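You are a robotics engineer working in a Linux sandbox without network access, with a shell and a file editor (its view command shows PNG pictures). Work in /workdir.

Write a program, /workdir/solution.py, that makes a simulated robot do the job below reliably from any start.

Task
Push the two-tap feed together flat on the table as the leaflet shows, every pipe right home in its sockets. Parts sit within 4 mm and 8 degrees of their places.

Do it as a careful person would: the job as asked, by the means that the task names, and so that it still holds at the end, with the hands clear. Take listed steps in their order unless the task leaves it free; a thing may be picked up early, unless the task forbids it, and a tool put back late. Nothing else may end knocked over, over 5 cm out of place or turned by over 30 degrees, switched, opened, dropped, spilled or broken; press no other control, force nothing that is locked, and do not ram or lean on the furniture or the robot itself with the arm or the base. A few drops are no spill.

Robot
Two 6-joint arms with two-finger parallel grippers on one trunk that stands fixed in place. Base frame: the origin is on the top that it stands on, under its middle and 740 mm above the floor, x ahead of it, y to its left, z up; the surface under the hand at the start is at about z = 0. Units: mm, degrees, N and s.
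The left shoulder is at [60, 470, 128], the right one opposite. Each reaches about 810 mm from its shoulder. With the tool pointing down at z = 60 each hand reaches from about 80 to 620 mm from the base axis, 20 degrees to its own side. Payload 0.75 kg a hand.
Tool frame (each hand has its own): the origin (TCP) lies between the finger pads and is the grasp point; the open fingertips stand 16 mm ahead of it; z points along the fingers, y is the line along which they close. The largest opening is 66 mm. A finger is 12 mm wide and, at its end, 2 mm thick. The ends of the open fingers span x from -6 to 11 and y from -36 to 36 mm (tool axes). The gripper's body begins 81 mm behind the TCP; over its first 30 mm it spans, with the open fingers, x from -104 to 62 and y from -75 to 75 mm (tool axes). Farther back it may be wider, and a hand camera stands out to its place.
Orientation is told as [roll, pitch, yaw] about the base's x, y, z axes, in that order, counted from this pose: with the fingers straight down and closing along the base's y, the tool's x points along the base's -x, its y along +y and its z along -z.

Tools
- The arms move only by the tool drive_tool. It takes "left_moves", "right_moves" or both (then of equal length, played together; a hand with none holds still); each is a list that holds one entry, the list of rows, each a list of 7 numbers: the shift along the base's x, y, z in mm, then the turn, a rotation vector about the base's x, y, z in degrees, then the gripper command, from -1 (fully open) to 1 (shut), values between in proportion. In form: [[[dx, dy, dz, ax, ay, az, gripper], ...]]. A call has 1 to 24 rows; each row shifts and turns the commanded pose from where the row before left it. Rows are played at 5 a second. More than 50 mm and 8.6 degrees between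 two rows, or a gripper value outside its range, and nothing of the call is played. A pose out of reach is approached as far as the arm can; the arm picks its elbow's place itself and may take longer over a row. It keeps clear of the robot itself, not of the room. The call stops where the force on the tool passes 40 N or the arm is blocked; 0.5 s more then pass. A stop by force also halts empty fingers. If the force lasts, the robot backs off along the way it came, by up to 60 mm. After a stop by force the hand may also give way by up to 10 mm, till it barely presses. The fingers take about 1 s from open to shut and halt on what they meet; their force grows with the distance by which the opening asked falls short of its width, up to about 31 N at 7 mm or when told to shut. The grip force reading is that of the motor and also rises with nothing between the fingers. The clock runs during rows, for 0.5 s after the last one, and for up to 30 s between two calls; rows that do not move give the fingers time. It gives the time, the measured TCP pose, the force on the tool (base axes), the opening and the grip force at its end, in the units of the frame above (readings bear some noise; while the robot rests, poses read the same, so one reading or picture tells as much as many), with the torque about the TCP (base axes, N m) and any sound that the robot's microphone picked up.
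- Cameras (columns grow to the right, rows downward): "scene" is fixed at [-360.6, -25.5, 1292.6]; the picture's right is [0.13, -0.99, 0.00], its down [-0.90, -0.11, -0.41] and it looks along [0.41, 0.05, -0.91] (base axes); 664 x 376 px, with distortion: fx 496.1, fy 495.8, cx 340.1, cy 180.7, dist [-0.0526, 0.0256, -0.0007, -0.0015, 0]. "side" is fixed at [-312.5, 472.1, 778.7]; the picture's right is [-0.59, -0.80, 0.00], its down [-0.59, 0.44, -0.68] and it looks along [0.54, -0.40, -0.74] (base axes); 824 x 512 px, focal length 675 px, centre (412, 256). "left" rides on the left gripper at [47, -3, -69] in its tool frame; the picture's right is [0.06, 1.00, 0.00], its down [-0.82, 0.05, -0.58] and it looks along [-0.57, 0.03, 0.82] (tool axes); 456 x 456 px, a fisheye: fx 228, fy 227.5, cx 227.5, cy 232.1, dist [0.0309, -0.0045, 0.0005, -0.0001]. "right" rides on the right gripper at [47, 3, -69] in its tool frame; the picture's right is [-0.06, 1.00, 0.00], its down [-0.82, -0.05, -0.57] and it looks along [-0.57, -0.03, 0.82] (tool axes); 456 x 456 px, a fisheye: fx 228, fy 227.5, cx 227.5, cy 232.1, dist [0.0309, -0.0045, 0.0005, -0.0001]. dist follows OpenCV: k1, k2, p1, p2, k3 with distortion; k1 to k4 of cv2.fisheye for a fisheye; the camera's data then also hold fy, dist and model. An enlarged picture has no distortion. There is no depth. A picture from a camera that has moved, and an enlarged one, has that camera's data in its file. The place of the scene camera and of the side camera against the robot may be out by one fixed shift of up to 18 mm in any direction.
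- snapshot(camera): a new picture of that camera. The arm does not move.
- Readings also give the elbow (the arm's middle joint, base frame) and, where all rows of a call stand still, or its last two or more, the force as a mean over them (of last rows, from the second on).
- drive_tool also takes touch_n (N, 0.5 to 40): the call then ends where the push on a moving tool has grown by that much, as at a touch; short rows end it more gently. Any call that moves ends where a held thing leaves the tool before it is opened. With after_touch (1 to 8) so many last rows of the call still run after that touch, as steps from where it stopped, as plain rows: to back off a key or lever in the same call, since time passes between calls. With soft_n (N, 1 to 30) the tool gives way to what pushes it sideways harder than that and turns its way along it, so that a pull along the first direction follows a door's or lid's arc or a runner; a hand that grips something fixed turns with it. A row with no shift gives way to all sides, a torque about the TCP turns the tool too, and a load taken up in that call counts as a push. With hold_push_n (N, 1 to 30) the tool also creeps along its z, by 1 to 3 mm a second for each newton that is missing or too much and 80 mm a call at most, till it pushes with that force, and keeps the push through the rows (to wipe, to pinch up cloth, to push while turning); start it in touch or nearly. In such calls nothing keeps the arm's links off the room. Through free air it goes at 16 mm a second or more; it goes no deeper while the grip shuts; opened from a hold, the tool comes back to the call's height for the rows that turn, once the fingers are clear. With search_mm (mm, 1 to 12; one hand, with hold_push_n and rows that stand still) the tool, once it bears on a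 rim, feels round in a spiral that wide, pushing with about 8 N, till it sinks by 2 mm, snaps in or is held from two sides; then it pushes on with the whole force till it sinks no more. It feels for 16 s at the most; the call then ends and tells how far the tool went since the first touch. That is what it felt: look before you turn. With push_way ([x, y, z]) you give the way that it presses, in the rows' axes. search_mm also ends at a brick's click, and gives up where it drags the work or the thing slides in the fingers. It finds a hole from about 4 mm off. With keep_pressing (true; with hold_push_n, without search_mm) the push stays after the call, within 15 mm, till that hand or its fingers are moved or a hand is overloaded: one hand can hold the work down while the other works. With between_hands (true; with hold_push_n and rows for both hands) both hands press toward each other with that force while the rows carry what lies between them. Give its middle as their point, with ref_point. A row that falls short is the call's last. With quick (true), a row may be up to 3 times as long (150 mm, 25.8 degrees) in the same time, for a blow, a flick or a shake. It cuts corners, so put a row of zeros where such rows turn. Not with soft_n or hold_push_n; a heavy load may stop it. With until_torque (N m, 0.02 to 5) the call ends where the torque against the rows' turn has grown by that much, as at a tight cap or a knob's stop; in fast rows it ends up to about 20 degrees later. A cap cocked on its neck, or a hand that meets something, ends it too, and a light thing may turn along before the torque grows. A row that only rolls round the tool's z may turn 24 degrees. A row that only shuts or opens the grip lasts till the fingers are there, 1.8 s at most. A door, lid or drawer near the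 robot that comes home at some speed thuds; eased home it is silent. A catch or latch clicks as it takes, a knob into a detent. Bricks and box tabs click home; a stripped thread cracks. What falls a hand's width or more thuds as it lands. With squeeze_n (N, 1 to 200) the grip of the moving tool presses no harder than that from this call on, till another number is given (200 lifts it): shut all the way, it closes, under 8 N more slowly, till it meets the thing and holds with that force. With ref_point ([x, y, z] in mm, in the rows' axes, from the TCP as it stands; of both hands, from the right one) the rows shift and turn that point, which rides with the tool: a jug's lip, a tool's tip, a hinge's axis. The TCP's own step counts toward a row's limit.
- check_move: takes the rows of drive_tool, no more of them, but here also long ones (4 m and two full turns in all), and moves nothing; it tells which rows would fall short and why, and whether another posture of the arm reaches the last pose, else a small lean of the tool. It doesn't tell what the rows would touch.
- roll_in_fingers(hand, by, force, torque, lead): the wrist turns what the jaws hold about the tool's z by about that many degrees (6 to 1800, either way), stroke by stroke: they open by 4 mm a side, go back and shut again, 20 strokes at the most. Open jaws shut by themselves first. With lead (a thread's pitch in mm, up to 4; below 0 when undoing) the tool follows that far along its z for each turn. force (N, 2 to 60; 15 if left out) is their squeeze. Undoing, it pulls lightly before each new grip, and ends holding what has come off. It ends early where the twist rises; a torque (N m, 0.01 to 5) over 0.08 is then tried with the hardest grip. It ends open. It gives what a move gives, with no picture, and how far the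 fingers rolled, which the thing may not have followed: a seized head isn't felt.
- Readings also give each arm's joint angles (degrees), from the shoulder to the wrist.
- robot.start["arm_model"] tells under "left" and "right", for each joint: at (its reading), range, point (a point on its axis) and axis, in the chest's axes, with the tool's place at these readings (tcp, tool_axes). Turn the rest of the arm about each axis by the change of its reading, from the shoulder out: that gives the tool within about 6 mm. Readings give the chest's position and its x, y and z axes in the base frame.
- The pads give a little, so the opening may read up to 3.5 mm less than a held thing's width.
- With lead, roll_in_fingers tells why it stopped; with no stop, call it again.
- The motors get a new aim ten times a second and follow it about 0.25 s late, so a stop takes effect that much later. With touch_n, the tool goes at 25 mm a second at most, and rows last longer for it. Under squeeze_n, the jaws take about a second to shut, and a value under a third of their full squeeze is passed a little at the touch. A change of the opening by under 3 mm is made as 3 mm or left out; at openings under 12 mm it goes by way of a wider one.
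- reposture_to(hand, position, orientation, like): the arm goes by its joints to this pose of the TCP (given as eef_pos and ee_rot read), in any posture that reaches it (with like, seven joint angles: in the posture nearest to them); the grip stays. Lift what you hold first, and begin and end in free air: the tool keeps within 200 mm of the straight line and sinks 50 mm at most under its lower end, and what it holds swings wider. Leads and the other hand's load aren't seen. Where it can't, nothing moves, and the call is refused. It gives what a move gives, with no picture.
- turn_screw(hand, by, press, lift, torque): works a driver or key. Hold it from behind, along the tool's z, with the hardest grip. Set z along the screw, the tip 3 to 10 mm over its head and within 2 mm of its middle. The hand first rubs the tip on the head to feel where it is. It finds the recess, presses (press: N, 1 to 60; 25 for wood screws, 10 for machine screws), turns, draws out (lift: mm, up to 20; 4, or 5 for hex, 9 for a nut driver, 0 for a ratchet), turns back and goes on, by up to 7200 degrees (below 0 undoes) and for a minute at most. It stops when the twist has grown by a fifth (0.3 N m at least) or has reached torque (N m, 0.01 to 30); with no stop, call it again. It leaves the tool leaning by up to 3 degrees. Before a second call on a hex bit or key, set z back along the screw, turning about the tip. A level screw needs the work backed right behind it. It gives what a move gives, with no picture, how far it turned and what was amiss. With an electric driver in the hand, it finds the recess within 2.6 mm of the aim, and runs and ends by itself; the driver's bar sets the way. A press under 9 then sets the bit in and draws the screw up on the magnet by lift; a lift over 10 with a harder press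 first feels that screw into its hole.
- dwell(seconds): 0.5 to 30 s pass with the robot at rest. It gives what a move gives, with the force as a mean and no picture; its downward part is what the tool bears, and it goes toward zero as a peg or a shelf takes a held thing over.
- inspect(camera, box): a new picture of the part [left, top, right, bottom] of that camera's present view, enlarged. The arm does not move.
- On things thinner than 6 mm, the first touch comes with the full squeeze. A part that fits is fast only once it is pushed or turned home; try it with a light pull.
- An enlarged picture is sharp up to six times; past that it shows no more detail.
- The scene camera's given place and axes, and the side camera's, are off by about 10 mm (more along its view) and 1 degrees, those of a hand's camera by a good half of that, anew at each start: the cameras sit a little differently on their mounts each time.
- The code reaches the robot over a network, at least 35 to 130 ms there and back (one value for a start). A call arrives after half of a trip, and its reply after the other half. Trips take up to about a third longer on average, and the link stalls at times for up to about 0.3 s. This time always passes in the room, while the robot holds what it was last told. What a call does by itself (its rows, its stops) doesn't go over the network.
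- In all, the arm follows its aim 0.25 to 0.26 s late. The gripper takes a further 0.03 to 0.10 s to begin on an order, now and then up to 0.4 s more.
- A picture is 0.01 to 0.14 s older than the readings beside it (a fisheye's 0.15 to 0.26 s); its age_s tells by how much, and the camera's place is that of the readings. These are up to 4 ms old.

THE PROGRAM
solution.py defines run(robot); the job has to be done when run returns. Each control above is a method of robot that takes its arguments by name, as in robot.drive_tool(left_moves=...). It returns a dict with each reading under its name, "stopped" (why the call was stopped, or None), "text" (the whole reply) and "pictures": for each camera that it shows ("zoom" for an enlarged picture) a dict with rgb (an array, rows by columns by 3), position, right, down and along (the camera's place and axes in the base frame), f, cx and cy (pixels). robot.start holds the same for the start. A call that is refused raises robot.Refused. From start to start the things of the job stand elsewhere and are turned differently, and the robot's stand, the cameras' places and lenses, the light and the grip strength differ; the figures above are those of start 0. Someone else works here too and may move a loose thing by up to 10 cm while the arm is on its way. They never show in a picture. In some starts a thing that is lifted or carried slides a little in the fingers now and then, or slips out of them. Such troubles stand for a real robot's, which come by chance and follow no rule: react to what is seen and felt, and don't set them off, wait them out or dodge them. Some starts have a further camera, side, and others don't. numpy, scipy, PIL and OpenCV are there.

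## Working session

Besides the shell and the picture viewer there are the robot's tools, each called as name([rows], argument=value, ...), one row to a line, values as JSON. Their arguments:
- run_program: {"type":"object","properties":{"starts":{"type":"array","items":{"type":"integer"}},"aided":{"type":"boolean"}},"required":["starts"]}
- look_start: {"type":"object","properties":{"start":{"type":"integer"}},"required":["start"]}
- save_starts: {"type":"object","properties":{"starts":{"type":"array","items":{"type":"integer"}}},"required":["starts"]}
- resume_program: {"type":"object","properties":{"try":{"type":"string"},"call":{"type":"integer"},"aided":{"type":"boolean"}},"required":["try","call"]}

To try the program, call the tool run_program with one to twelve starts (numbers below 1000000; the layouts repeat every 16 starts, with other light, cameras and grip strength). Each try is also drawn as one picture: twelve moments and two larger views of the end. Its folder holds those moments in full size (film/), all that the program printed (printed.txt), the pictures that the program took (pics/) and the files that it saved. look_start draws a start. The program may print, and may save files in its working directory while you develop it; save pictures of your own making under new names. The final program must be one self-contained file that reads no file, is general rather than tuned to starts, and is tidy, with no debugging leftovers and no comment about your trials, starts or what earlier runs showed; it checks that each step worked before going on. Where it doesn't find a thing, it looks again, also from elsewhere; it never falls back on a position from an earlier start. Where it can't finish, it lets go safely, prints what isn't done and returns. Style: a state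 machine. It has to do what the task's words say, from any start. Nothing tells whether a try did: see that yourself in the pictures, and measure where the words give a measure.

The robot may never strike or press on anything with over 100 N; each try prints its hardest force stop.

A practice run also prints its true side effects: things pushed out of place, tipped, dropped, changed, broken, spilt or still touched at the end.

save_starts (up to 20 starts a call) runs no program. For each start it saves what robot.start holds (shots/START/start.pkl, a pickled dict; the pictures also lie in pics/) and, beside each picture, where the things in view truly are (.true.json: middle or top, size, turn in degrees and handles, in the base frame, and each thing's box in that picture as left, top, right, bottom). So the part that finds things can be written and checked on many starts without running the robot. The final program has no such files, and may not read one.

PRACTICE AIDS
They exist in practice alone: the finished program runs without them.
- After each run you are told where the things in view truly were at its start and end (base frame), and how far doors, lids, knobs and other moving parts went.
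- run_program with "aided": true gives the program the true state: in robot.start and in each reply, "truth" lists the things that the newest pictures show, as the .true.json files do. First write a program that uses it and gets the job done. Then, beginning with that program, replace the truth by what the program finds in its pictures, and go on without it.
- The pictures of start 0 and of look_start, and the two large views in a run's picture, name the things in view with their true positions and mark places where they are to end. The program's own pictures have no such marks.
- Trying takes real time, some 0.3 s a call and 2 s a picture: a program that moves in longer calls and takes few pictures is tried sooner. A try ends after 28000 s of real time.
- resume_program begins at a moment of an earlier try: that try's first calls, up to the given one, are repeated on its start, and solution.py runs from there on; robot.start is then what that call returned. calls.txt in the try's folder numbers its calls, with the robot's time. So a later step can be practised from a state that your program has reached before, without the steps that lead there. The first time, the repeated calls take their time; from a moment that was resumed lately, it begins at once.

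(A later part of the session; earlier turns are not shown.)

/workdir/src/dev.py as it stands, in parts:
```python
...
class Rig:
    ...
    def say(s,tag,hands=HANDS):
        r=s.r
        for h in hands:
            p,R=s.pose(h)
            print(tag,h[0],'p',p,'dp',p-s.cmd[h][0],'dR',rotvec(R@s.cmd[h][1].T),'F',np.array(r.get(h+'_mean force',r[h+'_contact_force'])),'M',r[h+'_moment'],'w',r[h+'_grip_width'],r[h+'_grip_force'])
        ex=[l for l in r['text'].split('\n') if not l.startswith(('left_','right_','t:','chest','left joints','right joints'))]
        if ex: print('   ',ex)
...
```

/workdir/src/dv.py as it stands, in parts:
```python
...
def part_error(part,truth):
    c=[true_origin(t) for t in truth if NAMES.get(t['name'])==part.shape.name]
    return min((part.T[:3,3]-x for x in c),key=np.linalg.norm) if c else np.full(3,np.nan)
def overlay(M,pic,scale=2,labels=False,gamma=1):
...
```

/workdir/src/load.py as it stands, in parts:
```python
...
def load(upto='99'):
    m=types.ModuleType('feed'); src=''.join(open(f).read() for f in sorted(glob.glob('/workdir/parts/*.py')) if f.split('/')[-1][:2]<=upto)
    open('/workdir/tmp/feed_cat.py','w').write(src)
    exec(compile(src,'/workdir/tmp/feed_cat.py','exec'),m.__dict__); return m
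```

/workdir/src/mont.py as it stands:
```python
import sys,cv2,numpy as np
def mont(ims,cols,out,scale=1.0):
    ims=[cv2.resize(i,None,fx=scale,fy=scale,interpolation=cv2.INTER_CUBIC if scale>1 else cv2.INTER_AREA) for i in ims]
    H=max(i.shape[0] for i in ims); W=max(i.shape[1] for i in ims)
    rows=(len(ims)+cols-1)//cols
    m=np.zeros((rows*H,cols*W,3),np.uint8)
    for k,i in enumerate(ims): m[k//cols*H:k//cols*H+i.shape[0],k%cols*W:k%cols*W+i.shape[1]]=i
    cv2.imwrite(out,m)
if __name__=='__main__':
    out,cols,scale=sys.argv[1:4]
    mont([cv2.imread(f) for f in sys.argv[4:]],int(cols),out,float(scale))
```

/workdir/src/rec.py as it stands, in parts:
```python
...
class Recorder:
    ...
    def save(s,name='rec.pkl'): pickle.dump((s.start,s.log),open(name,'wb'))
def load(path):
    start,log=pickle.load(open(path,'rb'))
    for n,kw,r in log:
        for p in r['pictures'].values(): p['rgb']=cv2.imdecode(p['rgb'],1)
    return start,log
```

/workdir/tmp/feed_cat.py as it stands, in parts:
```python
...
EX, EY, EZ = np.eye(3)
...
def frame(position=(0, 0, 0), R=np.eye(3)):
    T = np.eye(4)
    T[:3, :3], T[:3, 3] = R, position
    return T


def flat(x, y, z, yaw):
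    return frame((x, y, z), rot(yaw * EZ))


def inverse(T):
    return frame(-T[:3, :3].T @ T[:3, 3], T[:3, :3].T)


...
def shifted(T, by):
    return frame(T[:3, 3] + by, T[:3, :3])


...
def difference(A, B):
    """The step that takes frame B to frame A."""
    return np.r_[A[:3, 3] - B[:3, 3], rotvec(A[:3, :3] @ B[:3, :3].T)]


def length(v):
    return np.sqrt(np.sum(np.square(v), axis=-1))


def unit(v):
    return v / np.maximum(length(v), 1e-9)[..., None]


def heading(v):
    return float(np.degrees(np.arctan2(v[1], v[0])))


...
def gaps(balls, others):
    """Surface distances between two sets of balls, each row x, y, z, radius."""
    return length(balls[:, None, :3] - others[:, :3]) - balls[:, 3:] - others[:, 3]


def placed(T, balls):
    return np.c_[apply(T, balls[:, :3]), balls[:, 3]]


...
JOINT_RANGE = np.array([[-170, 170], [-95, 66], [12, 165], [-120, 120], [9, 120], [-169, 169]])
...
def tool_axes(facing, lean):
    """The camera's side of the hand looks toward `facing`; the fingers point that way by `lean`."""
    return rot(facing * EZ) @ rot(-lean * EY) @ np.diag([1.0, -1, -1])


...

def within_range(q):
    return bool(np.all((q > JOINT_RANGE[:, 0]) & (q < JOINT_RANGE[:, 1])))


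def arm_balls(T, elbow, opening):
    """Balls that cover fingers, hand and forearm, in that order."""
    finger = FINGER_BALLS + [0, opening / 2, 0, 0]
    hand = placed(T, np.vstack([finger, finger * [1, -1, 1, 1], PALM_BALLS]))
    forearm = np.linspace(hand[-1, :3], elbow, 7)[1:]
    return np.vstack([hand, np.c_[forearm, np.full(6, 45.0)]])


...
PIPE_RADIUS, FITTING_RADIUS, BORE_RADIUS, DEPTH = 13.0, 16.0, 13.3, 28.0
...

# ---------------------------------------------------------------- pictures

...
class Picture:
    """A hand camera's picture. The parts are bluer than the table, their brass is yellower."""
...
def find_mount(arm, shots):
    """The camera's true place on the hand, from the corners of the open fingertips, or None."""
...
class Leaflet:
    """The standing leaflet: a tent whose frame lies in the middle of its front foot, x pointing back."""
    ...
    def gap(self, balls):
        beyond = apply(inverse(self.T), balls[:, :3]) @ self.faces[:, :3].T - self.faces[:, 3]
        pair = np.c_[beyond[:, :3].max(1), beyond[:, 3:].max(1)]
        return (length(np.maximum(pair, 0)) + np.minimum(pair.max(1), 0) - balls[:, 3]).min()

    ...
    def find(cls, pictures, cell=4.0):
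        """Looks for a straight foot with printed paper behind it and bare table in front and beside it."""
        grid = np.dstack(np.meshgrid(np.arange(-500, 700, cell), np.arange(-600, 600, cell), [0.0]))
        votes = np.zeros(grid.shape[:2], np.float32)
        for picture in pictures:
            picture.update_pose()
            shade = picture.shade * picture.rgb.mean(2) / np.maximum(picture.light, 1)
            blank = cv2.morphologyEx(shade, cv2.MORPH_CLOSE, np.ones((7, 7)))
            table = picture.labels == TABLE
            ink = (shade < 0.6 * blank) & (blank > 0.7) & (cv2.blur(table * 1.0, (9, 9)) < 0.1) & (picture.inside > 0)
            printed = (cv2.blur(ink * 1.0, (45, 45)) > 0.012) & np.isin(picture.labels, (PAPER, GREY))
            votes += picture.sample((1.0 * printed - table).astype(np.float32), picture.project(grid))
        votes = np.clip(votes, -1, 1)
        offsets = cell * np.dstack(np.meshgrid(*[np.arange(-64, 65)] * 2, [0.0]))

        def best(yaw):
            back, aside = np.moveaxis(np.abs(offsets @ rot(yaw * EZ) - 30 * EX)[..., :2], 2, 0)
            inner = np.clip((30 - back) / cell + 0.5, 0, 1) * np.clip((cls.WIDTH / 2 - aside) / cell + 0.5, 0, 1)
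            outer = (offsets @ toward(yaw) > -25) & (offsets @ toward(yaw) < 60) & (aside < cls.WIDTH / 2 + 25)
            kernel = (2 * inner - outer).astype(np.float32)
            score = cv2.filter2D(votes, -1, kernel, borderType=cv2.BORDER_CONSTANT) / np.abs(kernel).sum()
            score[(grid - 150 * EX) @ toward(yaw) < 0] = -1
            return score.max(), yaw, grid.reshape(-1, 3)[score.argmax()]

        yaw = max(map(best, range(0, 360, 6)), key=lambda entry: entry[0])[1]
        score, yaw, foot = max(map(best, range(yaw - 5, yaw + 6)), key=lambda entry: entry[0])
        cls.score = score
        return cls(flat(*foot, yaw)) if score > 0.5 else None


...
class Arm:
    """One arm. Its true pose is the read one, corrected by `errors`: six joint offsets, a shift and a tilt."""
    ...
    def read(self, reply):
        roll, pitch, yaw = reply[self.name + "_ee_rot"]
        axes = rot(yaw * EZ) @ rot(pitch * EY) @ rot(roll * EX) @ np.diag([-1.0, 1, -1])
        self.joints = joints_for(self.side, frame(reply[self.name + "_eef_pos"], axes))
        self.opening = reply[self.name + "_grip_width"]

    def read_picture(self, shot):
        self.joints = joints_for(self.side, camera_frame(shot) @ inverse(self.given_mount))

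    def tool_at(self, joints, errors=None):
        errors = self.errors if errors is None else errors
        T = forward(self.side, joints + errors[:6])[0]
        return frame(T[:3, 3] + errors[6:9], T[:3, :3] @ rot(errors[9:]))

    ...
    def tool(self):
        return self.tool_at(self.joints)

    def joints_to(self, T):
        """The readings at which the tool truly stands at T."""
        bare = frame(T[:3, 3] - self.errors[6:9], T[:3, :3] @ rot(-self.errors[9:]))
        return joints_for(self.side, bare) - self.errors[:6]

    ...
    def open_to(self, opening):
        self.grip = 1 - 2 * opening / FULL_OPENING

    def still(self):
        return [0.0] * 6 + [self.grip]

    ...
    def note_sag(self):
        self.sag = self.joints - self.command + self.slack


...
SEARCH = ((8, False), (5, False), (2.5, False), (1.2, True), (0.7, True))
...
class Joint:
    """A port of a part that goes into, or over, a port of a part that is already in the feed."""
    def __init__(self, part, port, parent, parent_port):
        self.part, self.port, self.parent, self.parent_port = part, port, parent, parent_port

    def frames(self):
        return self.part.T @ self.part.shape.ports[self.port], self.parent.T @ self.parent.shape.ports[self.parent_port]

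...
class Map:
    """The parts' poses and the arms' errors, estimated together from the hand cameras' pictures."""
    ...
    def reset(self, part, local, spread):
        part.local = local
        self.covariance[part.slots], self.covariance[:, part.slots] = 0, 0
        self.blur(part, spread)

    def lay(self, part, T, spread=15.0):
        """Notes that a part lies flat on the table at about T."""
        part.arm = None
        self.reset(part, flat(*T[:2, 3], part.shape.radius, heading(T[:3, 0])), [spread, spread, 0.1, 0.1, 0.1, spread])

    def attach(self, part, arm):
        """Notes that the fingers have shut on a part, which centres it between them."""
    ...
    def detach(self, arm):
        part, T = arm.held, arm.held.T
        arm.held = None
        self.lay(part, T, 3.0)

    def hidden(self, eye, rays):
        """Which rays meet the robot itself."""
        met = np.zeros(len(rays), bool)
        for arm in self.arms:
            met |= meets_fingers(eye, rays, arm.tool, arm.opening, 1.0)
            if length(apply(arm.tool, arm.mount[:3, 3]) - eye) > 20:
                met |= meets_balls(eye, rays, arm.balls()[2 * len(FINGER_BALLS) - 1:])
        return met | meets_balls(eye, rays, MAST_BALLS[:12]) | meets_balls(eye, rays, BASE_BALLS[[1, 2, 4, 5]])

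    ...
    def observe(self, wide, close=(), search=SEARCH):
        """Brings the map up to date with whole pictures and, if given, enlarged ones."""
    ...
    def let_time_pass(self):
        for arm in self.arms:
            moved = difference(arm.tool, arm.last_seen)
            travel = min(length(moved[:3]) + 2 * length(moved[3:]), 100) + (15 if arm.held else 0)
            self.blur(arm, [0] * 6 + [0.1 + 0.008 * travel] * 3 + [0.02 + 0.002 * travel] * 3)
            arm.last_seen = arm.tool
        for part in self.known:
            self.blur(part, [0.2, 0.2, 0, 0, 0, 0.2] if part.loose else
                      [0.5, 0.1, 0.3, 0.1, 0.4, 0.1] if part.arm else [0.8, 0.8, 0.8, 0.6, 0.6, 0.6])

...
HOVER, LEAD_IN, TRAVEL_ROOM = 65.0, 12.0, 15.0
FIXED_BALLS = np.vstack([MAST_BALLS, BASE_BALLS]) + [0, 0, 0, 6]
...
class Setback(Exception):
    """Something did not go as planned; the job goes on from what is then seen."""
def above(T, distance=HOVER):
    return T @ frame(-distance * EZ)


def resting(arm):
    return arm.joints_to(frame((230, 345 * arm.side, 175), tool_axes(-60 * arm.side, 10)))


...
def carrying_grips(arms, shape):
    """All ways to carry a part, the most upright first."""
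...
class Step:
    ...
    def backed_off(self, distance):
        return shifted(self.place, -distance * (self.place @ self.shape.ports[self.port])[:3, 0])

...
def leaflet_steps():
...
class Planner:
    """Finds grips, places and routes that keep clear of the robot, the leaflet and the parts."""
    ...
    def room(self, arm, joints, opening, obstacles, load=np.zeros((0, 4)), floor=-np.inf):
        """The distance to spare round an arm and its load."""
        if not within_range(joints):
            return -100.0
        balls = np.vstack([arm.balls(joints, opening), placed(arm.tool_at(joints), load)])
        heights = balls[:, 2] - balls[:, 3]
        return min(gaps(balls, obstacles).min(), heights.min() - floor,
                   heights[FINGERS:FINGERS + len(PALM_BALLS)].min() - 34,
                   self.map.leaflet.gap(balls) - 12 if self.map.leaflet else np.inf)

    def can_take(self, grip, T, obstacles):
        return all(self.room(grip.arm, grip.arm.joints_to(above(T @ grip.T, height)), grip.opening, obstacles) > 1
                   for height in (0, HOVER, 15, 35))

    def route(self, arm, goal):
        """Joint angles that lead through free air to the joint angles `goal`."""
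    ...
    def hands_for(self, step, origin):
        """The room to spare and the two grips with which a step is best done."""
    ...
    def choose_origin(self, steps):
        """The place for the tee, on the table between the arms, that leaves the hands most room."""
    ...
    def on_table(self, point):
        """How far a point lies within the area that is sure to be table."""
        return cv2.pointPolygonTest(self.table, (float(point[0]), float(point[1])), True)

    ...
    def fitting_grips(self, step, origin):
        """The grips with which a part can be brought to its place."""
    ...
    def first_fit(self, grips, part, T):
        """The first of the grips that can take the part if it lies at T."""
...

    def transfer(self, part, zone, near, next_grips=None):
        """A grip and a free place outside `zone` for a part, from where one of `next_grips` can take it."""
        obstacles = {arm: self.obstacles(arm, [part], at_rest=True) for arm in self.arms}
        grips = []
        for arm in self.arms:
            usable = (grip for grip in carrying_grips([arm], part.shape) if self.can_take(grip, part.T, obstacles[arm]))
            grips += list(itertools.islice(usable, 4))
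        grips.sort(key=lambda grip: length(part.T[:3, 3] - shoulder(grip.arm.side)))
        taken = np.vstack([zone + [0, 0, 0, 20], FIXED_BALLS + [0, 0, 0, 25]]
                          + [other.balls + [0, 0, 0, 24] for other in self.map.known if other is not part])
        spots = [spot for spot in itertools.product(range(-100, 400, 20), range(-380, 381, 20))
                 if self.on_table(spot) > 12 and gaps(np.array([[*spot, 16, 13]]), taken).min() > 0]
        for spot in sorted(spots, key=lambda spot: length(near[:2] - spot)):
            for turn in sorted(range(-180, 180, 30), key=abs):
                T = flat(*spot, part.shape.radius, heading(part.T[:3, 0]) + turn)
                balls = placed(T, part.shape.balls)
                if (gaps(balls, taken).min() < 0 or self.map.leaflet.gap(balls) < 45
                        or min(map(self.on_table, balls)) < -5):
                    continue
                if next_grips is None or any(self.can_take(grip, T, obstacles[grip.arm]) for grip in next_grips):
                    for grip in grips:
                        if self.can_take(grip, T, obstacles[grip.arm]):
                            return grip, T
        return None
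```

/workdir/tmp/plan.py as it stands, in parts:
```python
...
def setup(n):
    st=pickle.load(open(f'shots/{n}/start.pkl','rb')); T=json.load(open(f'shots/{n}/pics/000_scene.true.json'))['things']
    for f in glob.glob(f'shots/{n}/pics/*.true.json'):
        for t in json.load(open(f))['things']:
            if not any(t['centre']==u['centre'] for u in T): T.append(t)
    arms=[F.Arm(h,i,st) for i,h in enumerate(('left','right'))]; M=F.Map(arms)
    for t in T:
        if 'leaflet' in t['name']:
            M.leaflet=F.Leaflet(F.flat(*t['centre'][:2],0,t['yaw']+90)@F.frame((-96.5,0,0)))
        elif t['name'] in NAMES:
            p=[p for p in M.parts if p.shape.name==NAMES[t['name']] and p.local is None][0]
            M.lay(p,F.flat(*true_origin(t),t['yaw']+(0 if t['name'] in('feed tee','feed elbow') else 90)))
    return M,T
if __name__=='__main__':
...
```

```bash
cd /workdir; python - <<'EOF'
p='parts/70_planning.py'; s=open(p).read()
a=s.index("    def transfer(self, part, zone")
s=s[:a]+'''    def usable_grips(self, part):
        """A few grips of each arm that can take a part where it lies, those of the nearer arm first."""
        grips = []
        for arm in sorted(self.arms, key=lambda arm: -arm.side * part.T[1, 3]):
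            obstacles = self.obstacles(arm, [part], at_rest=True)
            usable = (grip for grip in carrying_grips([arm], part.shape) if self.can_take(grip, part.T, obstacles))
            grips += itertools.islice(usable, 4)
        return grips

    def transfer(self, part, grips, zone, near, next_grips=None):
        """One of the grips and a free place outside `zone`, from where one of `next_grips` can take the part."""
        obstacles = {arm: self.obstacles(arm, [part], at_rest=True) for arm in self.arms}
        taken = np.vstack([zone + [0, 0, 0, 20], FIXED_BALLS + [0, 0, 0, 25]]
                          + [other.balls + [0, 0, 0, 24] for other in self.map.known if other is not part])
        spots = [spot for spot in itertools.product(range(-100, 400, 20), range(-380, 381, 20))
                 if self.on_table(spot) > 12 and gaps(np.array([[*spot, 16, 13]]), taken).min() > 0]
        for spot in sorted(spots, key=lambda spot: length(near[:2] - spot)):
            for turn in sorted(range(-180, 180, 30), key=abs):
                T = flat(*spot, part.shape.radius, heading(part.T[:3, 0]) + turn)
                balls = placed(T, part.shape.balls)
                if (gaps(balls, taken).min() < 0 or self.map.leaflet.gap(balls) < 45
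                        or min(map(self.on_table, balls)) < -5):
                    continue
                if next_grips is None or any(self.can_take(grip, T, obstacles[grip.arm], 8) for grip in next_grips):
                    for grip in grips:
                        if self.can_take(grip, T, obstacles[grip.arm], 5):
                            return grip, T
        return None


'''
s=s.replace('''    def can_take(self, grip, T, obstacles):
        return all(self.room(grip.arm, grip.arm.joints_to(above(T @ grip.T, height)), grip.opening, obstacles) > 1
''','''    def can_take(self, grip, T, obstacles, spare=2.0):
        return all(self.room(grip.arm, grip.arm.joints_to(above(T @ grip.T, height)), grip.opening, obstacles) > spare
''')
s=s.replace('''        if not within_range(joints):
            return -100.0
''','''        stretch = 2 * (np.minimum(joints - JOINT_RANGE[:, 0], JOINT_RANGE[:, 1] - joints).min() + 1)
        if stretch < -8:
            return stretch
''').replace("return min(gaps(balls, obstacles).min(), heights.min() - floor,","return min(stretch, gaps(balls, obstacles).min(), heights.min() - floor,")
open(p,'w').write(s)
p='parts/20_kinematics.py'; s=open(p).read()
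a=s.index("def within_range"); b=s.index("def arm_balls"); s=s[:a]+s[b:]
open(p,'w').write(s)
p='parts/60_map.py'; s=open(p).read()
s=s.replace('''        self.part, self.port, self.parent, self.parent_port = part, port, parent, parent_port
''','''        self.part, self.port, self.parent, self.parent_port = part, port, parent, parent_port
        self.depth = DEPTH
''')
s=s.replace('''        part.arm = None
        self.reset(part, flat(*T[:2, 3], part.shape.radius, heading(T[:3, 0])), [spread, spread, 0.1, 0.1, 0.1, spread])
''','''        part.arm, height = None, FITTING_RADIUS if part.fitted else part.shape.radius
        self.reset(part, flat(*T[:2, 3], height, heading(T[:3, 0])), [spread, spread, 0.1, 0.1, 0.1, spread])
''')
s=s.replace('''        for arm in self.arms:
            moved = difference(arm.tool, arm.last_seen)
            travel = min(length(moved[:3]) + 2 * length(moved[3:]), 100) + (15 if arm.held else 0)
''','''        stir = 0.6
        for arm in self.arms:
            moved = difference(arm.tool, arm.last_seen)
            travel = min(length(moved[:3]) + 2 * length(moved[3:]), 100) + (15 if arm.held else 0)
            stir += min(length(moved[:3]), 3) if arm.held and arm.held.fitted else 0
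''').replace("[0.8, 0.8, 0.8, 0.6, 0.6, 0.6])","[stir] * 3 + [0.6] * 3)")
open(p,'w').write(s)
p='parts/40_pictures.py'; s=open(p).read()
s=s.replace("        cls.score = score\n","")
open(p,'w').write(s)
EOF
cat > parts/80_rig.py <<'EOF'
# ---------------------------------------------------------------- moving, looking, taking and letting go

class Rig:
    """Moves the arms and looks through their cameras, keeping the map up to date."""

    def __init__(self, robot):
        self.robot = robot
        self.arms = [Arm(name, index, robot.start) for index, name in enumerate(("left", "right"))]
        self.map = Map(self.arms)
        self.planner = Planner(self.map)

    def play(self, rows):
        """Plays each given arm's rows, all together."""
        count = max(map(len, rows.values()))
        rows = {arm: own + [arm.still()] * (count - len(own)) for arm, own in rows.items()}
        for first in range(0, count, 24):
            reply = self.robot.drive_tool(**{arm.name + "_moves": [own[first:first + 24]] for arm, own in rows.items()})
            for arm in self.arms:
                arm.read(reply)
            if reply["stopped"]:
                for arm in rows:
                    arm.command = arm.joints
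                raise Setback(f"a move was stopped: {reply['stopped']}")

    def follow(self, arm, path, pace):
        self.play({arm: arm.rows(path, pace)})
        arm.note_sag()

    def travel(self, arm, joints):
        if np.abs(joints - arm.joints).max() > 1:
            self.follow(arm, self.planner.route(arm, joints), 35)

    def rest(self, arm):
        if np.abs(resting(arm) - arm.joints).max() > 4:
            self.travel(arm, resting(arm))

    def reach(self, arm, T, tolerance=1.5, tries=3, pace=18):
        """Goes straight to T, in several tries if need be; returns by how much it is still missed."""
        for _ in range(tries):
            self.follow(arm, [arm.joints_to(T)], pace)
            miss = difference(T, arm.tool)
            miss = max(length(miss[:3]), length(miss[3:]))
            if miss < tolerance or miss > 15:
                break
        return miss

    def relax(self, *arms):
        """Takes the strain out of arms that have been pushing."""
        for arm in arms:
            arm.slack = np.zeros(6)
        self.play({arm: arm.rows([arm.joints], 10) for arm in arms})

    def shoot(self, arm):
        shot = self.robot.snapshot(camera=arm.name)["pictures"][arm.name]
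        arm.read_picture(shot)
        return shot

    def look(self, *arms, search=SEARCH):
        pictures = [Picture(self.shoot(arm), arm) for arm in arms]
        self.map.observe(pictures, search=search)
        return pictures

    def take(self, grip, part):
        """Finds a part from above, where it is now, and shuts the fingers on it."""
        arm = grip.arm
        arm.open_to(grip.opening)
        for _ in range(3):
            self.travel(arm, arm.joints_to(above(part.T @ grip.T)))
            self.look(arm)
            if part.local is None:
                raise Setback(f"the {part.shape.name} is not where it was")
            miss = difference(above(part.T @ grip.T), arm.tool)
            if part.seen > 25 and part.agreement > 0.5 and max(length(miss[:2]), abs(miss[5])) < 7:
                break
        else:
            raise Setback(f"the {part.shape.name} is not clearly seen")
        if part.loose and not self.planner.can_take(grip, part.T, self.planner.obstacles(arm, [part]), -2):
            raise Setback(f"the {part.shape.name} cannot be taken where it lies now")
        self.reach(arm, above(part.T @ grip.T, 28), tries=1)
        if self.reach(arm, part.T @ grip.T) > 4:
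            raise Setback(f"the fingers did not get down to the {part.shape.name}")
        arm.open_to(0)
        self.play({arm: [arm.still()]})
        if abs(arm.opening + 1.2 - 2 * part.shape.radius) > 2.8:
            raise Setback(f"the fingers missed the {part.shape.name}")
        self.map.attach(part, arm)

    def rise(self, arm):
        self.reach(arm, above(arm.tool), tries=1)

    def let_go(self, arm):
        arm.open_to(2 * arm.held.shape.radius + 20)
        self.play({arm: [arm.still()]})
        self.map.detach(arm)
        self.rise(arm)

    def put(self, arm, T):
        """Lays what an arm holds on the table at T."""
        part = arm.held
        self.travel(arm, arm.joints_to(above(T @ inverse(part.local))))
        self.look(arm)
        if gaps(placed(T, part.shape.balls), self.planner.obstacles(arm)).min() < 5:
            raise Setback(f"the place for the {part.shape.name} is not free")
        self.reach(arm, above(T @ inverse(part.local), 15), tries=1)
        self.reach(arm, shifted(T, -1.0 * EZ) @ inverse(part.local), 2.0, 2)
        self.let_go(arm)
        self.look(arm)


EOF
cat > parts/90_job.py <<'EOF'
# ---------------------------------------------------------------- the job, as a state machine

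VIEWS = [(230, 200, 215, 180, 20), (200, 260, 190, 100, 25), (230, 200, 190, 0, 25), (230, 130, 180, -50, 25),
         (200, 130, 170, -130, 25), (170, 230, 170, -150, 25)]


class Job:
    """Each state is a method that returns the next state."""

    def __init__(self, robot):
        self.rig = Rig(robot)
        self.map, self.planner, self.arms = self.rig.map, self.rig.planner, self.rig.arms
        self.steps = leaflet_steps()
        self.origin = self.step = self.grip = self.steady = self.goal = self.part = self.joint = None
        self.setbacks = self.tries = 0

    def run(self, state):
        while state:
            try:
                state = state()
            except Setback as setback:
                print("Setback:", setback)
                self.setbacks += 1
                state = None

    def view(self, arm, x, y, z, facing, lean):
        self.rig.travel(arm, arm.joints_to(frame((x, y * arm.side, z), tool_axes(facing * arm.side, lean))))

    def calibrate(self):
        """Finds where each camera sits on its hand."""
        shots = {arm: [] for arm in self.arms}
        for view in VIEWS:
            for arm in sorted(self.arms, key=lambda arm: -arm.side * arm.tool[1, 3]):
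                self.view(arm, *view)
                shots[arm].append(self.rig.shoot(arm))
        for arm in self.arms:
            mount = find_mount(arm, shots[arm])
            if mount is None:
                raise Setback(f"the {arm.name} fingertips were not found in the pictures")
            arm.mount = mount
        return self.survey

    def survey(self):
        """Finds the leaflet and the parts, and chooses where the feed is to lie."""
        pictures = []
        for view in VIEWS[::-1]:
            for arm in self.arms:
                self.view(arm, *view)
                pictures += self.rig.look(arm)
        self.map.leaflet = Leaflet.find(pictures)
        if self.map.leaflet is None or len(self.map.known) < len(self.map.parts):
            raise Setback("not everything was found")
        self.origin = self.planner.choose_origin(self.steps)
        return self.decide

    def decide(self):
        """Chooses what to do next from what the map shows."""
        planner, waiting = self.planner, [step for step in self.steps if step.part is None]
        if len(self.map.known) < len(self.map.parts):
            return self.search
        if not waiting:
            return self.finish
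        self.step = step = waiting[0]
        grips = planner.fitting_grips(step, self.origin)
        choice = sorted((part for part in self.map.known if part.loose and part.shape is step.shape),
                        key=lambda part: (not planner.first_fit(grips, part, part.T), -step.side * part.T[1, 3]))[0]
        zone, own_zone = np.vstack([planner.zone(later, self.origin) for later in waiting]), planner.zone(step, self.origin)
        blocking = [part for part in self.map.known
                    if part.loose and part is not choice and gaps(part.balls, own_zone).min() < 12]
        for self.part in blocking:
            usable = planner.usable_grips(self.part)
            side = np.sign(self.part.T[1, 3])
            uses = [later for later in waiting if later.shape is self.part.shape and later.side * side >= 0]
            for next_grips in [planner.fitting_grips(later, self.origin) for later in uses[:1]] + [None]:
                plan = planner.transfer(self.part, usable, zone, self.part.T[:3, 3], next_grips)
                if plan:
                    self.grip, self.goal = plan
                    return self.carry
        if blocking:
            raise Setback("no room to clear the place for the feed")
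        self.part, self.grip = choice, planner.first_fit(grips, choice, choice.T)
        if self.grip:
            self.goal = self.origin
            return self.fetch if step.parent else self.place_tee
        near = (self.origin @ step.backed_off(60) if step.parent else self.origin)[:3, 3]
        plan = planner.transfer(choice, planner.usable_grips(choice), np.zeros((0, 4)), near, grips)
        if not plan:
            raise Setback(f"no way to bring the {step.name}")
        self.grip, self.goal = plan
        return self.carry

    def search(self):
        raise Setback("a part is lost")

    def carry(self):
        """Moves a loose part to another place."""
        arm = self.grip.arm
        self.rig.rest(self.planner.other(arm))
        self.rig.take(self.grip, self.part)
        self.rig.rise(arm)
        self.rig.put(arm, self.goal)
        return self.decide

    def place_tee(self):
        self.carry()
        miss = difference(self.part.T, self.origin)
        if length(miss[:2]) < 6 and abs(miss[5]) < 4:
            self.step.part, self.part.fitted = self.part, True
        return self.decide

    def fetch(self):
        """Picks up the next part with the grip that will push it on."""
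        arm, step, part = self.grip.arm, self.step, self.part
        self.rig.rest(self.planner.other(arm))
        self.rig.take(self.grip, part)
        if self.grip.port != step.port:
            part.local = part.local @ flat(0, 0, 0, 180)
        self.rig.rise(arm)
        self.joint, self.tries = Joint(part, step.port, step.parent.part, step.parent_port), 0
        self.rig.travel(arm, arm.joints_to(above(self.aim(-LEAD_IN))))
        self.rig.look(arm)
        return self.hold

    def aim(self, depth):
        """The pushing hand's pose with the part in line with the joint and `depth` mm into it."""
        port = self.joint.frames()[1]
        axis = -port[:3, 0]
        across = unit(np.cross(EZ, axis))
        own = frame(port[:3, 3] + depth * axis, np.column_stack([axis, across, np.cross(axis, across)]))
        return own @ inverse(self.part.local @ self.part.shape.ports[self.joint.port])

    def hold(self):
        """Steadies the feed with the other hand, and raises a drooping pipe that is to take a fitting."""
        self.steady = self.planner.hands_for(self.step, self.origin)[2]
        arm = self.steady.arm
        self.rig.take(self.steady, self.step.steady.part)
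        for _ in range(3):
            self.rig.look(arm, self.grip.arm)
            missing = self.part.shape.radius + 2 - self.joint.frames()[1][2, 3]
            if missing < 1:
                break
            self.rig.reach(arm, shifted(arm.tool, min(missing + 0.5, 5) * EZ), 1.0)
        return self.line_up

    def line_up(self):
        """Brings the part in line with the joint, just short of it."""
        arm = self.grip.arm
        self.rig.reach(arm, self.aim(-LEAD_IN), 2.0, 2)
        self.rig.look(arm, self.steady.arm)
        for _ in range(4):
            self.rig.reach(arm, self.aim(-3), 0.7, 4, 5)
            self.rig.look(arm, self.steady.arm)
            depth, offset, turn = self.joint.state()
            if length(offset) < 0.8 and length(turn) < 1.5:
                break
        return self.enter

    def enter(self):
        arm = self.grip.arm
        for depth in (-1, 1, 3, 6):
            self.rig.reach(arm, self.aim(depth), tries=1, pace=2)
        self.rig.look(arm, self.steady.arm)
        if self.joint.state()[0] > 3:
            return self.push
        self.tries += 1
        if self.tries > 4:
            raise Setback("did not enter")
        return self.line_up

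    def push(self):
        arm = self.grip.arm
        self.rig.reach(arm, self.aim(DEPTH - 8), tries=1, pace=4)
        self.rig.play({arm: arm.rows([arm.joints_to(self.aim(DEPTH + 6))], 3)})
        self.rig.relax(arm, self.steady.arm)
        self.rig.look(arm, self.steady.arm)
        self.step.part, self.step.joint, self.part.fitted = self.part, self.joint, True
        self.map.joints.append(self.joint)
        return self.release

    def release(self):
        arm, other = self.grip.arm, self.steady.arm
        self.rig.let_go(arm)
        height = other.held.T[2, 3] - FITTING_RADIUS
        if height > 1:
            self.rig.reach(other, shifted(other.tool, -height * EZ), tries=1)
        self.rig.let_go(other)
        self.rig.look(arm, other)
        self.origin = flat(*self.steps[0].part.T[:2, 3], FITTING_RADIUS, heading(self.steps[0].part.T[:3, 0]))
        return self.decide

    def finish(self):
        for arm in self.arms:
            self.rig.rest(arm)


def run(robot):
    job = Job(robot)
    job.run(job.calibrate)
EOF
cat > src/harness.py <<'EOF'
"""development wrapper round the program: logs, checkpoints, overlays, resume"""
import sys,os,glob,pickle,copyreg,time,importlib,traceback,gzip
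import numpy as np,cv2
sys.path[:0]=['/workdir/src','/workdir/tmp']
import rec,dv
def program(text=None):
    import types
    m=types.ModuleType('feed'); sys.modules['feed']=m
    src=text or ''.join(open(f).read() for f in sorted(glob.glob('/workdir/parts/*.py')))
    open('/workdir/tmp/feed_cat.py','w').write(src)
    exec(compile(src,'/workdir/tmp/feed_cat.py','exec'),m.__dict__)
    copyreg.pickle(m.Shape,lambda s:(shape_named,(s.name,)))
    return m
def shape_named(n): return [s for s in sys.modules['feed'].KIT if s.name==n][0]
def dump(job):
    r=job.rig.robot; job.rig.robot=None
    try: return pickle.dumps(job)
    finally: job.rig.robot=r
def joint_text(j):
    d,o,t=j.state(); return 'depth %.1f off %s turn %s'%(d,o,t)
def feed_text(F,job):
    tee=job.steps[0].part
    if tee is None or tee.local is None: return ''
    o=F.flat(*tee.T[:2,3],16,F.heading(tee.T[:3,0]))
    return ' '.join('%s %.1f/%.1f'%(''.join(w[0] for w in s.name.split())+s.name[-1],s.joint.state()[0],F.length((s.part.T-o@s.place)[:2,3])) for s in job.steps[1:] if s.part is not None and s.part.local is not None and s.joint)
def instrument(F,R,verbose=1,stop=None,save=True):
    """prints states and looks; keeps checkpoints"""
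    R.points=[]; R.looks=0; R.job=None; t0=time.time()
    def wrap(name):
        f=getattr(F.Job,name)
        def g(self):
            R.job=self; R.points.append((len(R.log),name,dump(self)))
            print('[%d] %s %s %s %s  (%.0fs)'%(len(R.log),name.upper(),self.step.name if self.step else '',self.part.shape.name if self.part else '',self.grip.arm.name if self.grip else '',time.time()-t0),feed_text(F,self) if name in('decide','finish','inspect') else '')
            if stop and stop(self,name): return None
            return f(self)
        g.__name__=name; setattr(F.Job,name,g)
    for n in STATES:
        if hasattr(F.Job,n): wrap(n)
    look=F.Rig.look
    def look2(self,*arms,**kw):
        pics=look(self,*arms,**kw); job=R.job; M=self.map
        if save:
            os.makedirs('ov',exist_ok=True)
            for k,p in enumerate(pics): cv2.imwrite('ov/%04d_%s.jpg'%(len(R.log)-len(pics)+k,p.arm.name),dv.overlay(M,p,2,gamma=.8))
        if verbose>0:
            s='   look %d %s'%(len(R.log),'+'.join(a.name[0] for a in arms))
            if job.part is not None and job.part.local is not None:
                s+=' seen %d/%.2f'%(job.part.seen,job.part.agreement)
                if job.joint and job.joint.part is job.part and job.part.arm: s+=' '+joint_text(job.joint)+' z %.1f'%job.joint.frames()[1][2,3]+' par %d/%.2f'%(job.joint.parent.seen,job.joint.parent.agreement)
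                elif R.truth: s+=' err %s'%dv.part_error(job.part,R.truth)
            print(s,'known',len(M.known))
        return pics
    F.Rig.look=look2
    if verbose>1:
        follow=F.Rig.follow
        def follow2(self,arm,path,pace):
            follow(self,arm,path,pace); r=R.log[-1][2]
            print('     move %d %s n=%d miss %s F %s'%(len(R.log),arm.name[0],len(path),F.difference(arm.tool,arm.tool_at(path[-1])),np.array(r[arm.name+'_contact_force'])))
        F.Rig.follow=follow2
STATES='calibrate survey decide search carry place_tee fetch hold line_up enter push release finish recover inspect squeeze reseat straighten give_up verify lay_down'.split()
def run(robot,verbose=1,stop=None,resume=None,patch=None,text=None):
    F=program(text); R=rec.Recorder(robot)
    if patch: patch(F,R)
    instrument(F,R,verbose,stop)
    try:
        if resume:
            path,call=resume; _,name,blob=[p for p in pickle.load(gzip.open(path+'/points.pkl')) if p[0]==call][-1]
            job=pickle.loads(blob); job.rig.robot=R; R.log+=[('pad',{},{'pictures':{}})]*call; job.run(getattr(job,name))
        else: F.run(R)
    except Exception: print(traceback.format_exc())
    finally:
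        R.save(); pickle.dump(R.points,gzip.open('points.pkl','wb',1))
        job=R.job; M=job.map
        print('END calls',len(R.log),'setbacks',job.setbacks,'known',len(M.known),'leaflet',M.leaflet and M.leaflet.T[:2,3],'X0',job.origin is not None and job.origin[0,3],feed_text(F,job))
EOF
cat > solution.py <<'EOF'
import sys; sys.path.insert(0,'/workdir/src')
import harness
def run(robot): harness.run(robot,verbose=2)
EOF
python - <<'EOF'
import sys; sys.path.insert(0,'/workdir/src')
import harness; F=harness.program(); print('ok')
EOF
sed -i "s/^    return M,T/    if M.leaflet is None: M.leaflet=F.Leaflet(F.flat(*{4:(-187,-51),5:(-173,-37)}.get(n,(-200,0)),0,180)@F.frame((-96.5,0,0)))\n    return M,T/" tmp/plan.py; python tmp/plan.py $(seq 0 15)
```

```text
ok
0 10 leaf [438.5  71.7] X0 150.0 hull 149 [16.1 16.1 16.1 16.1  3.8  3.8  9.5  9.5  3.7] [25, 25, 25, 25, 25, 25, 25, 25, 25] 1.6s []
1 10 leaf [-103.5   -0. ] X0 180.0 hull 55 [16.1 16.1 16.1 16.1  3.8  3.8 15.6 15.6  3.7] [25, 25, 25, 25, 25, 25, 25, 25, 25] 1.7s []
2 10 leaf [427.9 -74.6] X0 150.0 hull 149 [16.1 16.1 16.1 16.1  3.8  3.8  9.5  9.5  3.7] [25, 25, 25, 25, 25, 25, 25, 25, 25] 1.6s []
3 10 leaf [424.5  67.7] X0 150.0 hull 149 [16.1 16.1 16.1 16.1  3.8  3.8  9.5  9.5  3.7] [25, 25, 25, 25, 25, 25, 25, 25, 25] 1.6s []
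4 10 leaf [-90.5 -51. ] X0 190.0 hull 79 [16.1 16.1 16.1 16.1  3.8  3.8 12.7 12.7  3.7] [25, 25, 25, 25, 25, 25, 25, 25, 25] 1.8s []
5 10 leaf [-76.5 -37. ] X0 200.0 hull 117 [16.1 16.1 16.1 16.1  3.8  3.8  9.   9.   0.5] [25, 25, 25, 25, 25, 25, 25, 25, 25] 1.8s []
6 10 leaf [ 408.  -117.8] X0 130.0 hull 129 [16.1 16.1 16.1 16.1  3.2  3.2  3.2  3.2  3.7] [25, 25, 25, 25, 25, 25, 25, 25, 25] 1.6s []
7 10 leaf [426.  -92.1] X0 150.0 hull 149 [16.1 16.1 16.1 16.1  3.8  3.8  9.5  9.5  3.7] [25, 25, 25, 25, 25, 25, 25, 25, 25] 1.5s []
8 10 leaf [-103.5   -0. ] X0 180.0 hull 80 [16.1 16.1 16.1 16.1  3.8  3.8 15.6 15.6  3.7] [25, 25, 25, 25, 25, 25, 25, 25, 25] 1.6s []
9 10 leaf [433.5  -1. ] X0 150.0 hull 158 [16.1 16.1 16.1 16.1  3.8  3.8  9.5  9.5  3.7] [25, 25, 25, 25, 25, 25, 25, 25, 25] 1.5s []
10 10 leaf [419.  153.9] X0 150.0 hull 149 [16.1 16.1 16.1 16.1  3.8  3.8  9.5  9.5  3.7] [25, 25, 25, 25, 25, 25, 25, 25, 25] 1.6s []
11 10 leaf [418.  -35.1] X0 150.0 hull 149 [16.1 16.1 16.1 16.1  3.8  3.8  9.5  9.5  3.7] [25, 25, 25, 25, 25, 25, 25, 25, 25] 1.5s []
12 10 leaf [379.6 -43.9] X0 150.0 hull 149 [16.1 16.1 16.1 16.1  3.8  3.8  9.5  9.5 -1.2] [25, 25, 25, 25, 25, 25, 25, 25, 17] 1.6s []
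13 10 leaf [ 423.6 -129.9] X0 150.0 hull 149 [16.1 16.1 16.1 16.1  3.8  3.8  9.5  9.5  3.7] [25, 25, 25, 25, 25, 25, 25, 25, 25] 1.5s []
14 10 leaf [ 418.9 -103.4] X0 150.0 hull 149 [16.1 16.1 16.1 16.1  3.8  3.8  9.5  9.5  3.7] [25, 25, 25, 25, 25, 25, 25, 25, 25] 1.5s []
15 10 leaf [427.9 -55.6] X0 150.0 hull 149 [16.1 16.1 16.1 16.1  3.8  3.8  9.5  9.5  3.7] [25, 25, 25, 25, 25, 25, 25, 25, 25] 1.5s []
```

run_program(starts=[0], aided=true)

```text
start 0: the program ran to its end; ended at 141 s after 82 calls; force stops 0; side effects: none; picture: runs/014_start0/film.png
truly, at the start (base frame, mm): feed tee middle [64.0, 223.0, 16.0], turned -48.0 degrees; long pipe middle [350.0, 149.0, 13.0], turned -107.0 degrees; feed elbow middle [363.0, 329.0, 16.0], turned -63.0 degrees; short pipe middle [262.0, -229.0, 13.0], turned -74.0 degrees; brass-ended socket middle [248.0, -142.0, 16.0], turned -98.0 degrees; long pipe middle [233.0, 259.0, 13.0], turned -115.0 degrees; feed elbow middle [299.0, 60.0, 16.0], turned 11.0 degrees; short pipe middle [363.0, -237.0, 13.0], turned -126.0 degrees; brass-ended socket middle [107.0, -290.0, 16.0], turned -109.0 degrees; short pipe middle [164.0, -86.0, 13.0], turned -172.0 degrees; folding rule middle [538.0, 420.0, 17.0], turned -78.0 degrees; two-tap feed leaflet middle [535.0, 70.0, 133.0], turned -91.0 degrees
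truly, at the end (base frame, mm): feed tee middle [171.0, 3.0, 16.0], turned -90.0 degrees; long pipe middle [350.0, 149.0, 13.0], turned -107.0 degrees; feed elbow middle [363.0, 329.0, 16.0], turned -63.0 degrees; short pipe middle [262.0, -229.0, 13.0], turned -74.0 degrees; brass-ended socket middle [248.0, -142.0, 16.0], turned -98.0 degrees; long pipe middle [233.0, 259.0, 13.0], turned -115.0 degrees; feed elbow middle [299.0, 60.0, 16.0], turned 11.0 degrees; short pipe middle [363.0, -237.0, 13.0], turned -126.0 degrees; brass-ended socket middle [107.0, -290.0, 16.0], turned -109.0 degrees; short pipe middle [259.0, -78.0, 13.0], turned 97.0 degrees; two-tap feed leaflet middle [535.0, 70.0, 133.0], turned -91.0 degrees; duct tape middle [538.0, -550.0, 24.0], turned -90.0 degrees
 10
     move 45 r n=1 miss [ 0.9 -2.  -3.9  1.4 -0.7 -0.8] F [-2.1 -2.9 -1.8]
   look 46 r known 10
     move 47 l n=1 miss [-1.1  0.1 -2.5  0.7 -1.1 -0. ] F [-2.2  3.9 -1.3]
   look 48 l known 10
     move 49 r n=1 miss [-0.4  0.9 -2.  -0.2 -1.1 -0.7] F [-3.2 -3.  -1.4]
   look 50 r known 10
[50] DECIDE     (61s) 
[50] CARRY tee short pipe right  (62s) 
     move 51 l n=1 miss [-0.9  0.6  4.7  1.1  0.3  0.1] F [ 2.3 -1.5  2.2]
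     move 52 r n=1 miss [-0.5 -3.4 -1.  -0.5  0.7  0.9] F [1.6 0.6 3.7]
   look 53 r seen 64/0.71 err [ 1.4 -3.6 -0. ] known 10
     move 54 r n=1 miss [-0.3 -0.  -1.5 -0.   0.1  0.1] F [-0.9 -5.2  0.1]
   look 55 r seen 62/0.69 err [ 1.3 -3.5 -0. ] known 10
     move 56 r n=1 miss [-0.7  0.1  0.4  0.2 -0.  -0.3] F [0.7 1.5 3.2]
     move 57 r n=1 miss [ 0.5 -1.2  0.3 -0.1 -0.1  0.7] F [-0.1  0.6  2.1]
     move 59 r n=1 miss [-0.7  0.7 -1.3 -0.2  0.5 -0.6] F [ 0.5  0.2 -3.8]
     move 60 r n=1 miss [ 0.8 -0.9 -1.2  0.  -1.5 -0.3] F [-2.3 -5.  -0.7]
   look 61 r seen 54/0.83 err [ 1.9 -3.9  0.3] known 10
     move 62 r n=1 miss [-2.1  1.8  1.2  0.4  0.2  0.4] F [0.6 1.1 2. ]
     move 63 r n=1 miss [ 0.9 -0.6  1.3 -0.3  0.1 -0.3] F [0.8 0.7 5. ]
     move 65 r n=1 miss [-1.   1.4 -3.9 -0.1  0.2  0.3] F [ 0.2  0.9 -3.4]
   look 66 r seen 58/0.64 err [ 1.5 -3.  -0. ] known 10
[66] DECIDE tee short pipe right  (76s) 
[66] PLACE_TEE tee tee left  (76s) 
[66] CARRY tee tee left  (76s) 
     move 67 r n=1 miss [ 2.4  0.  11.2 -1.5 -0.7 -0.6] F [2.5 2.4 1.6]
     move 69 l n=1 miss [ 3.   4.1 -2.8 -0.8  0.8 -0. ] F [ 0.5  3.3 -0.1]
   look 70 l seen 89/0.66 err [-0.4 -2.   0. ] known 10
     move 71 l n=1 miss [-0.8  0.   0.6 -0.3  0.   0.3] F [ 0.1 -0.5  2.8]
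     move 72 l n=1 miss [-0.3  1.1  0.3 -0.1  0.  -0.5] F [-0.7 -1.7  2.5]
     move 74 l n=1 miss [-1.6 -0.6  0.   0.2  0.4  0.1] F [-0.6  0.1 -4.9]
     move 75 l n=3 miss [ 0.7  0.7 -9.9  0.5  0.9  0.4] F [-1.9  7.5 -1.4]
   look 76 l seen 87/0.86 err [-5.  -2.2  5. ] known 9
     move 77 l n=1 miss [ 0.6 -1.2  1.8  0.  -0.5  0.1] F [ 0.2 -1.7  0.9]
     move 78 l n=1 miss [-0.3  0.1  4.6 -0.1  0.1 -0.6] F [ 0.   0.4 11.9]
     move 79 l n=1 miss [-0.2 -0.2  4.7 -0.3 -0.2 -0.1] F [-1.7  2.  18.5]
     move 81 l n=1 miss [  3.    0.3 -13.9   0.9   0.2   0.2] F [-0.1  1.  -3.7]
   look 82 l seen 75/0.56 err [-4.5 -2.6  0. ] known 9
[82] DECIDE tee tee left  (93s) 
[82] SEARCH tee tee left  (93s) 
Setback: a part is lost
END calls 82 setbacks 1 known 9 leaflet [444.  76.] X0 150.0
```

```bash
cd /workdir/runs/014_start0; ls ov | tail -8; python /workdir/src/mont.py /workdir/tmp/a.png 2 1 ov/0052* ov/0069* ov/0075* ov/0081*
```

```text
0049_right.jpg
0052_right.jpg
0054_right.jpg
0060_right.jpg
0065_right.jpg
0069_left.jpg
0075_left.jpg
0081_left.jpg
```

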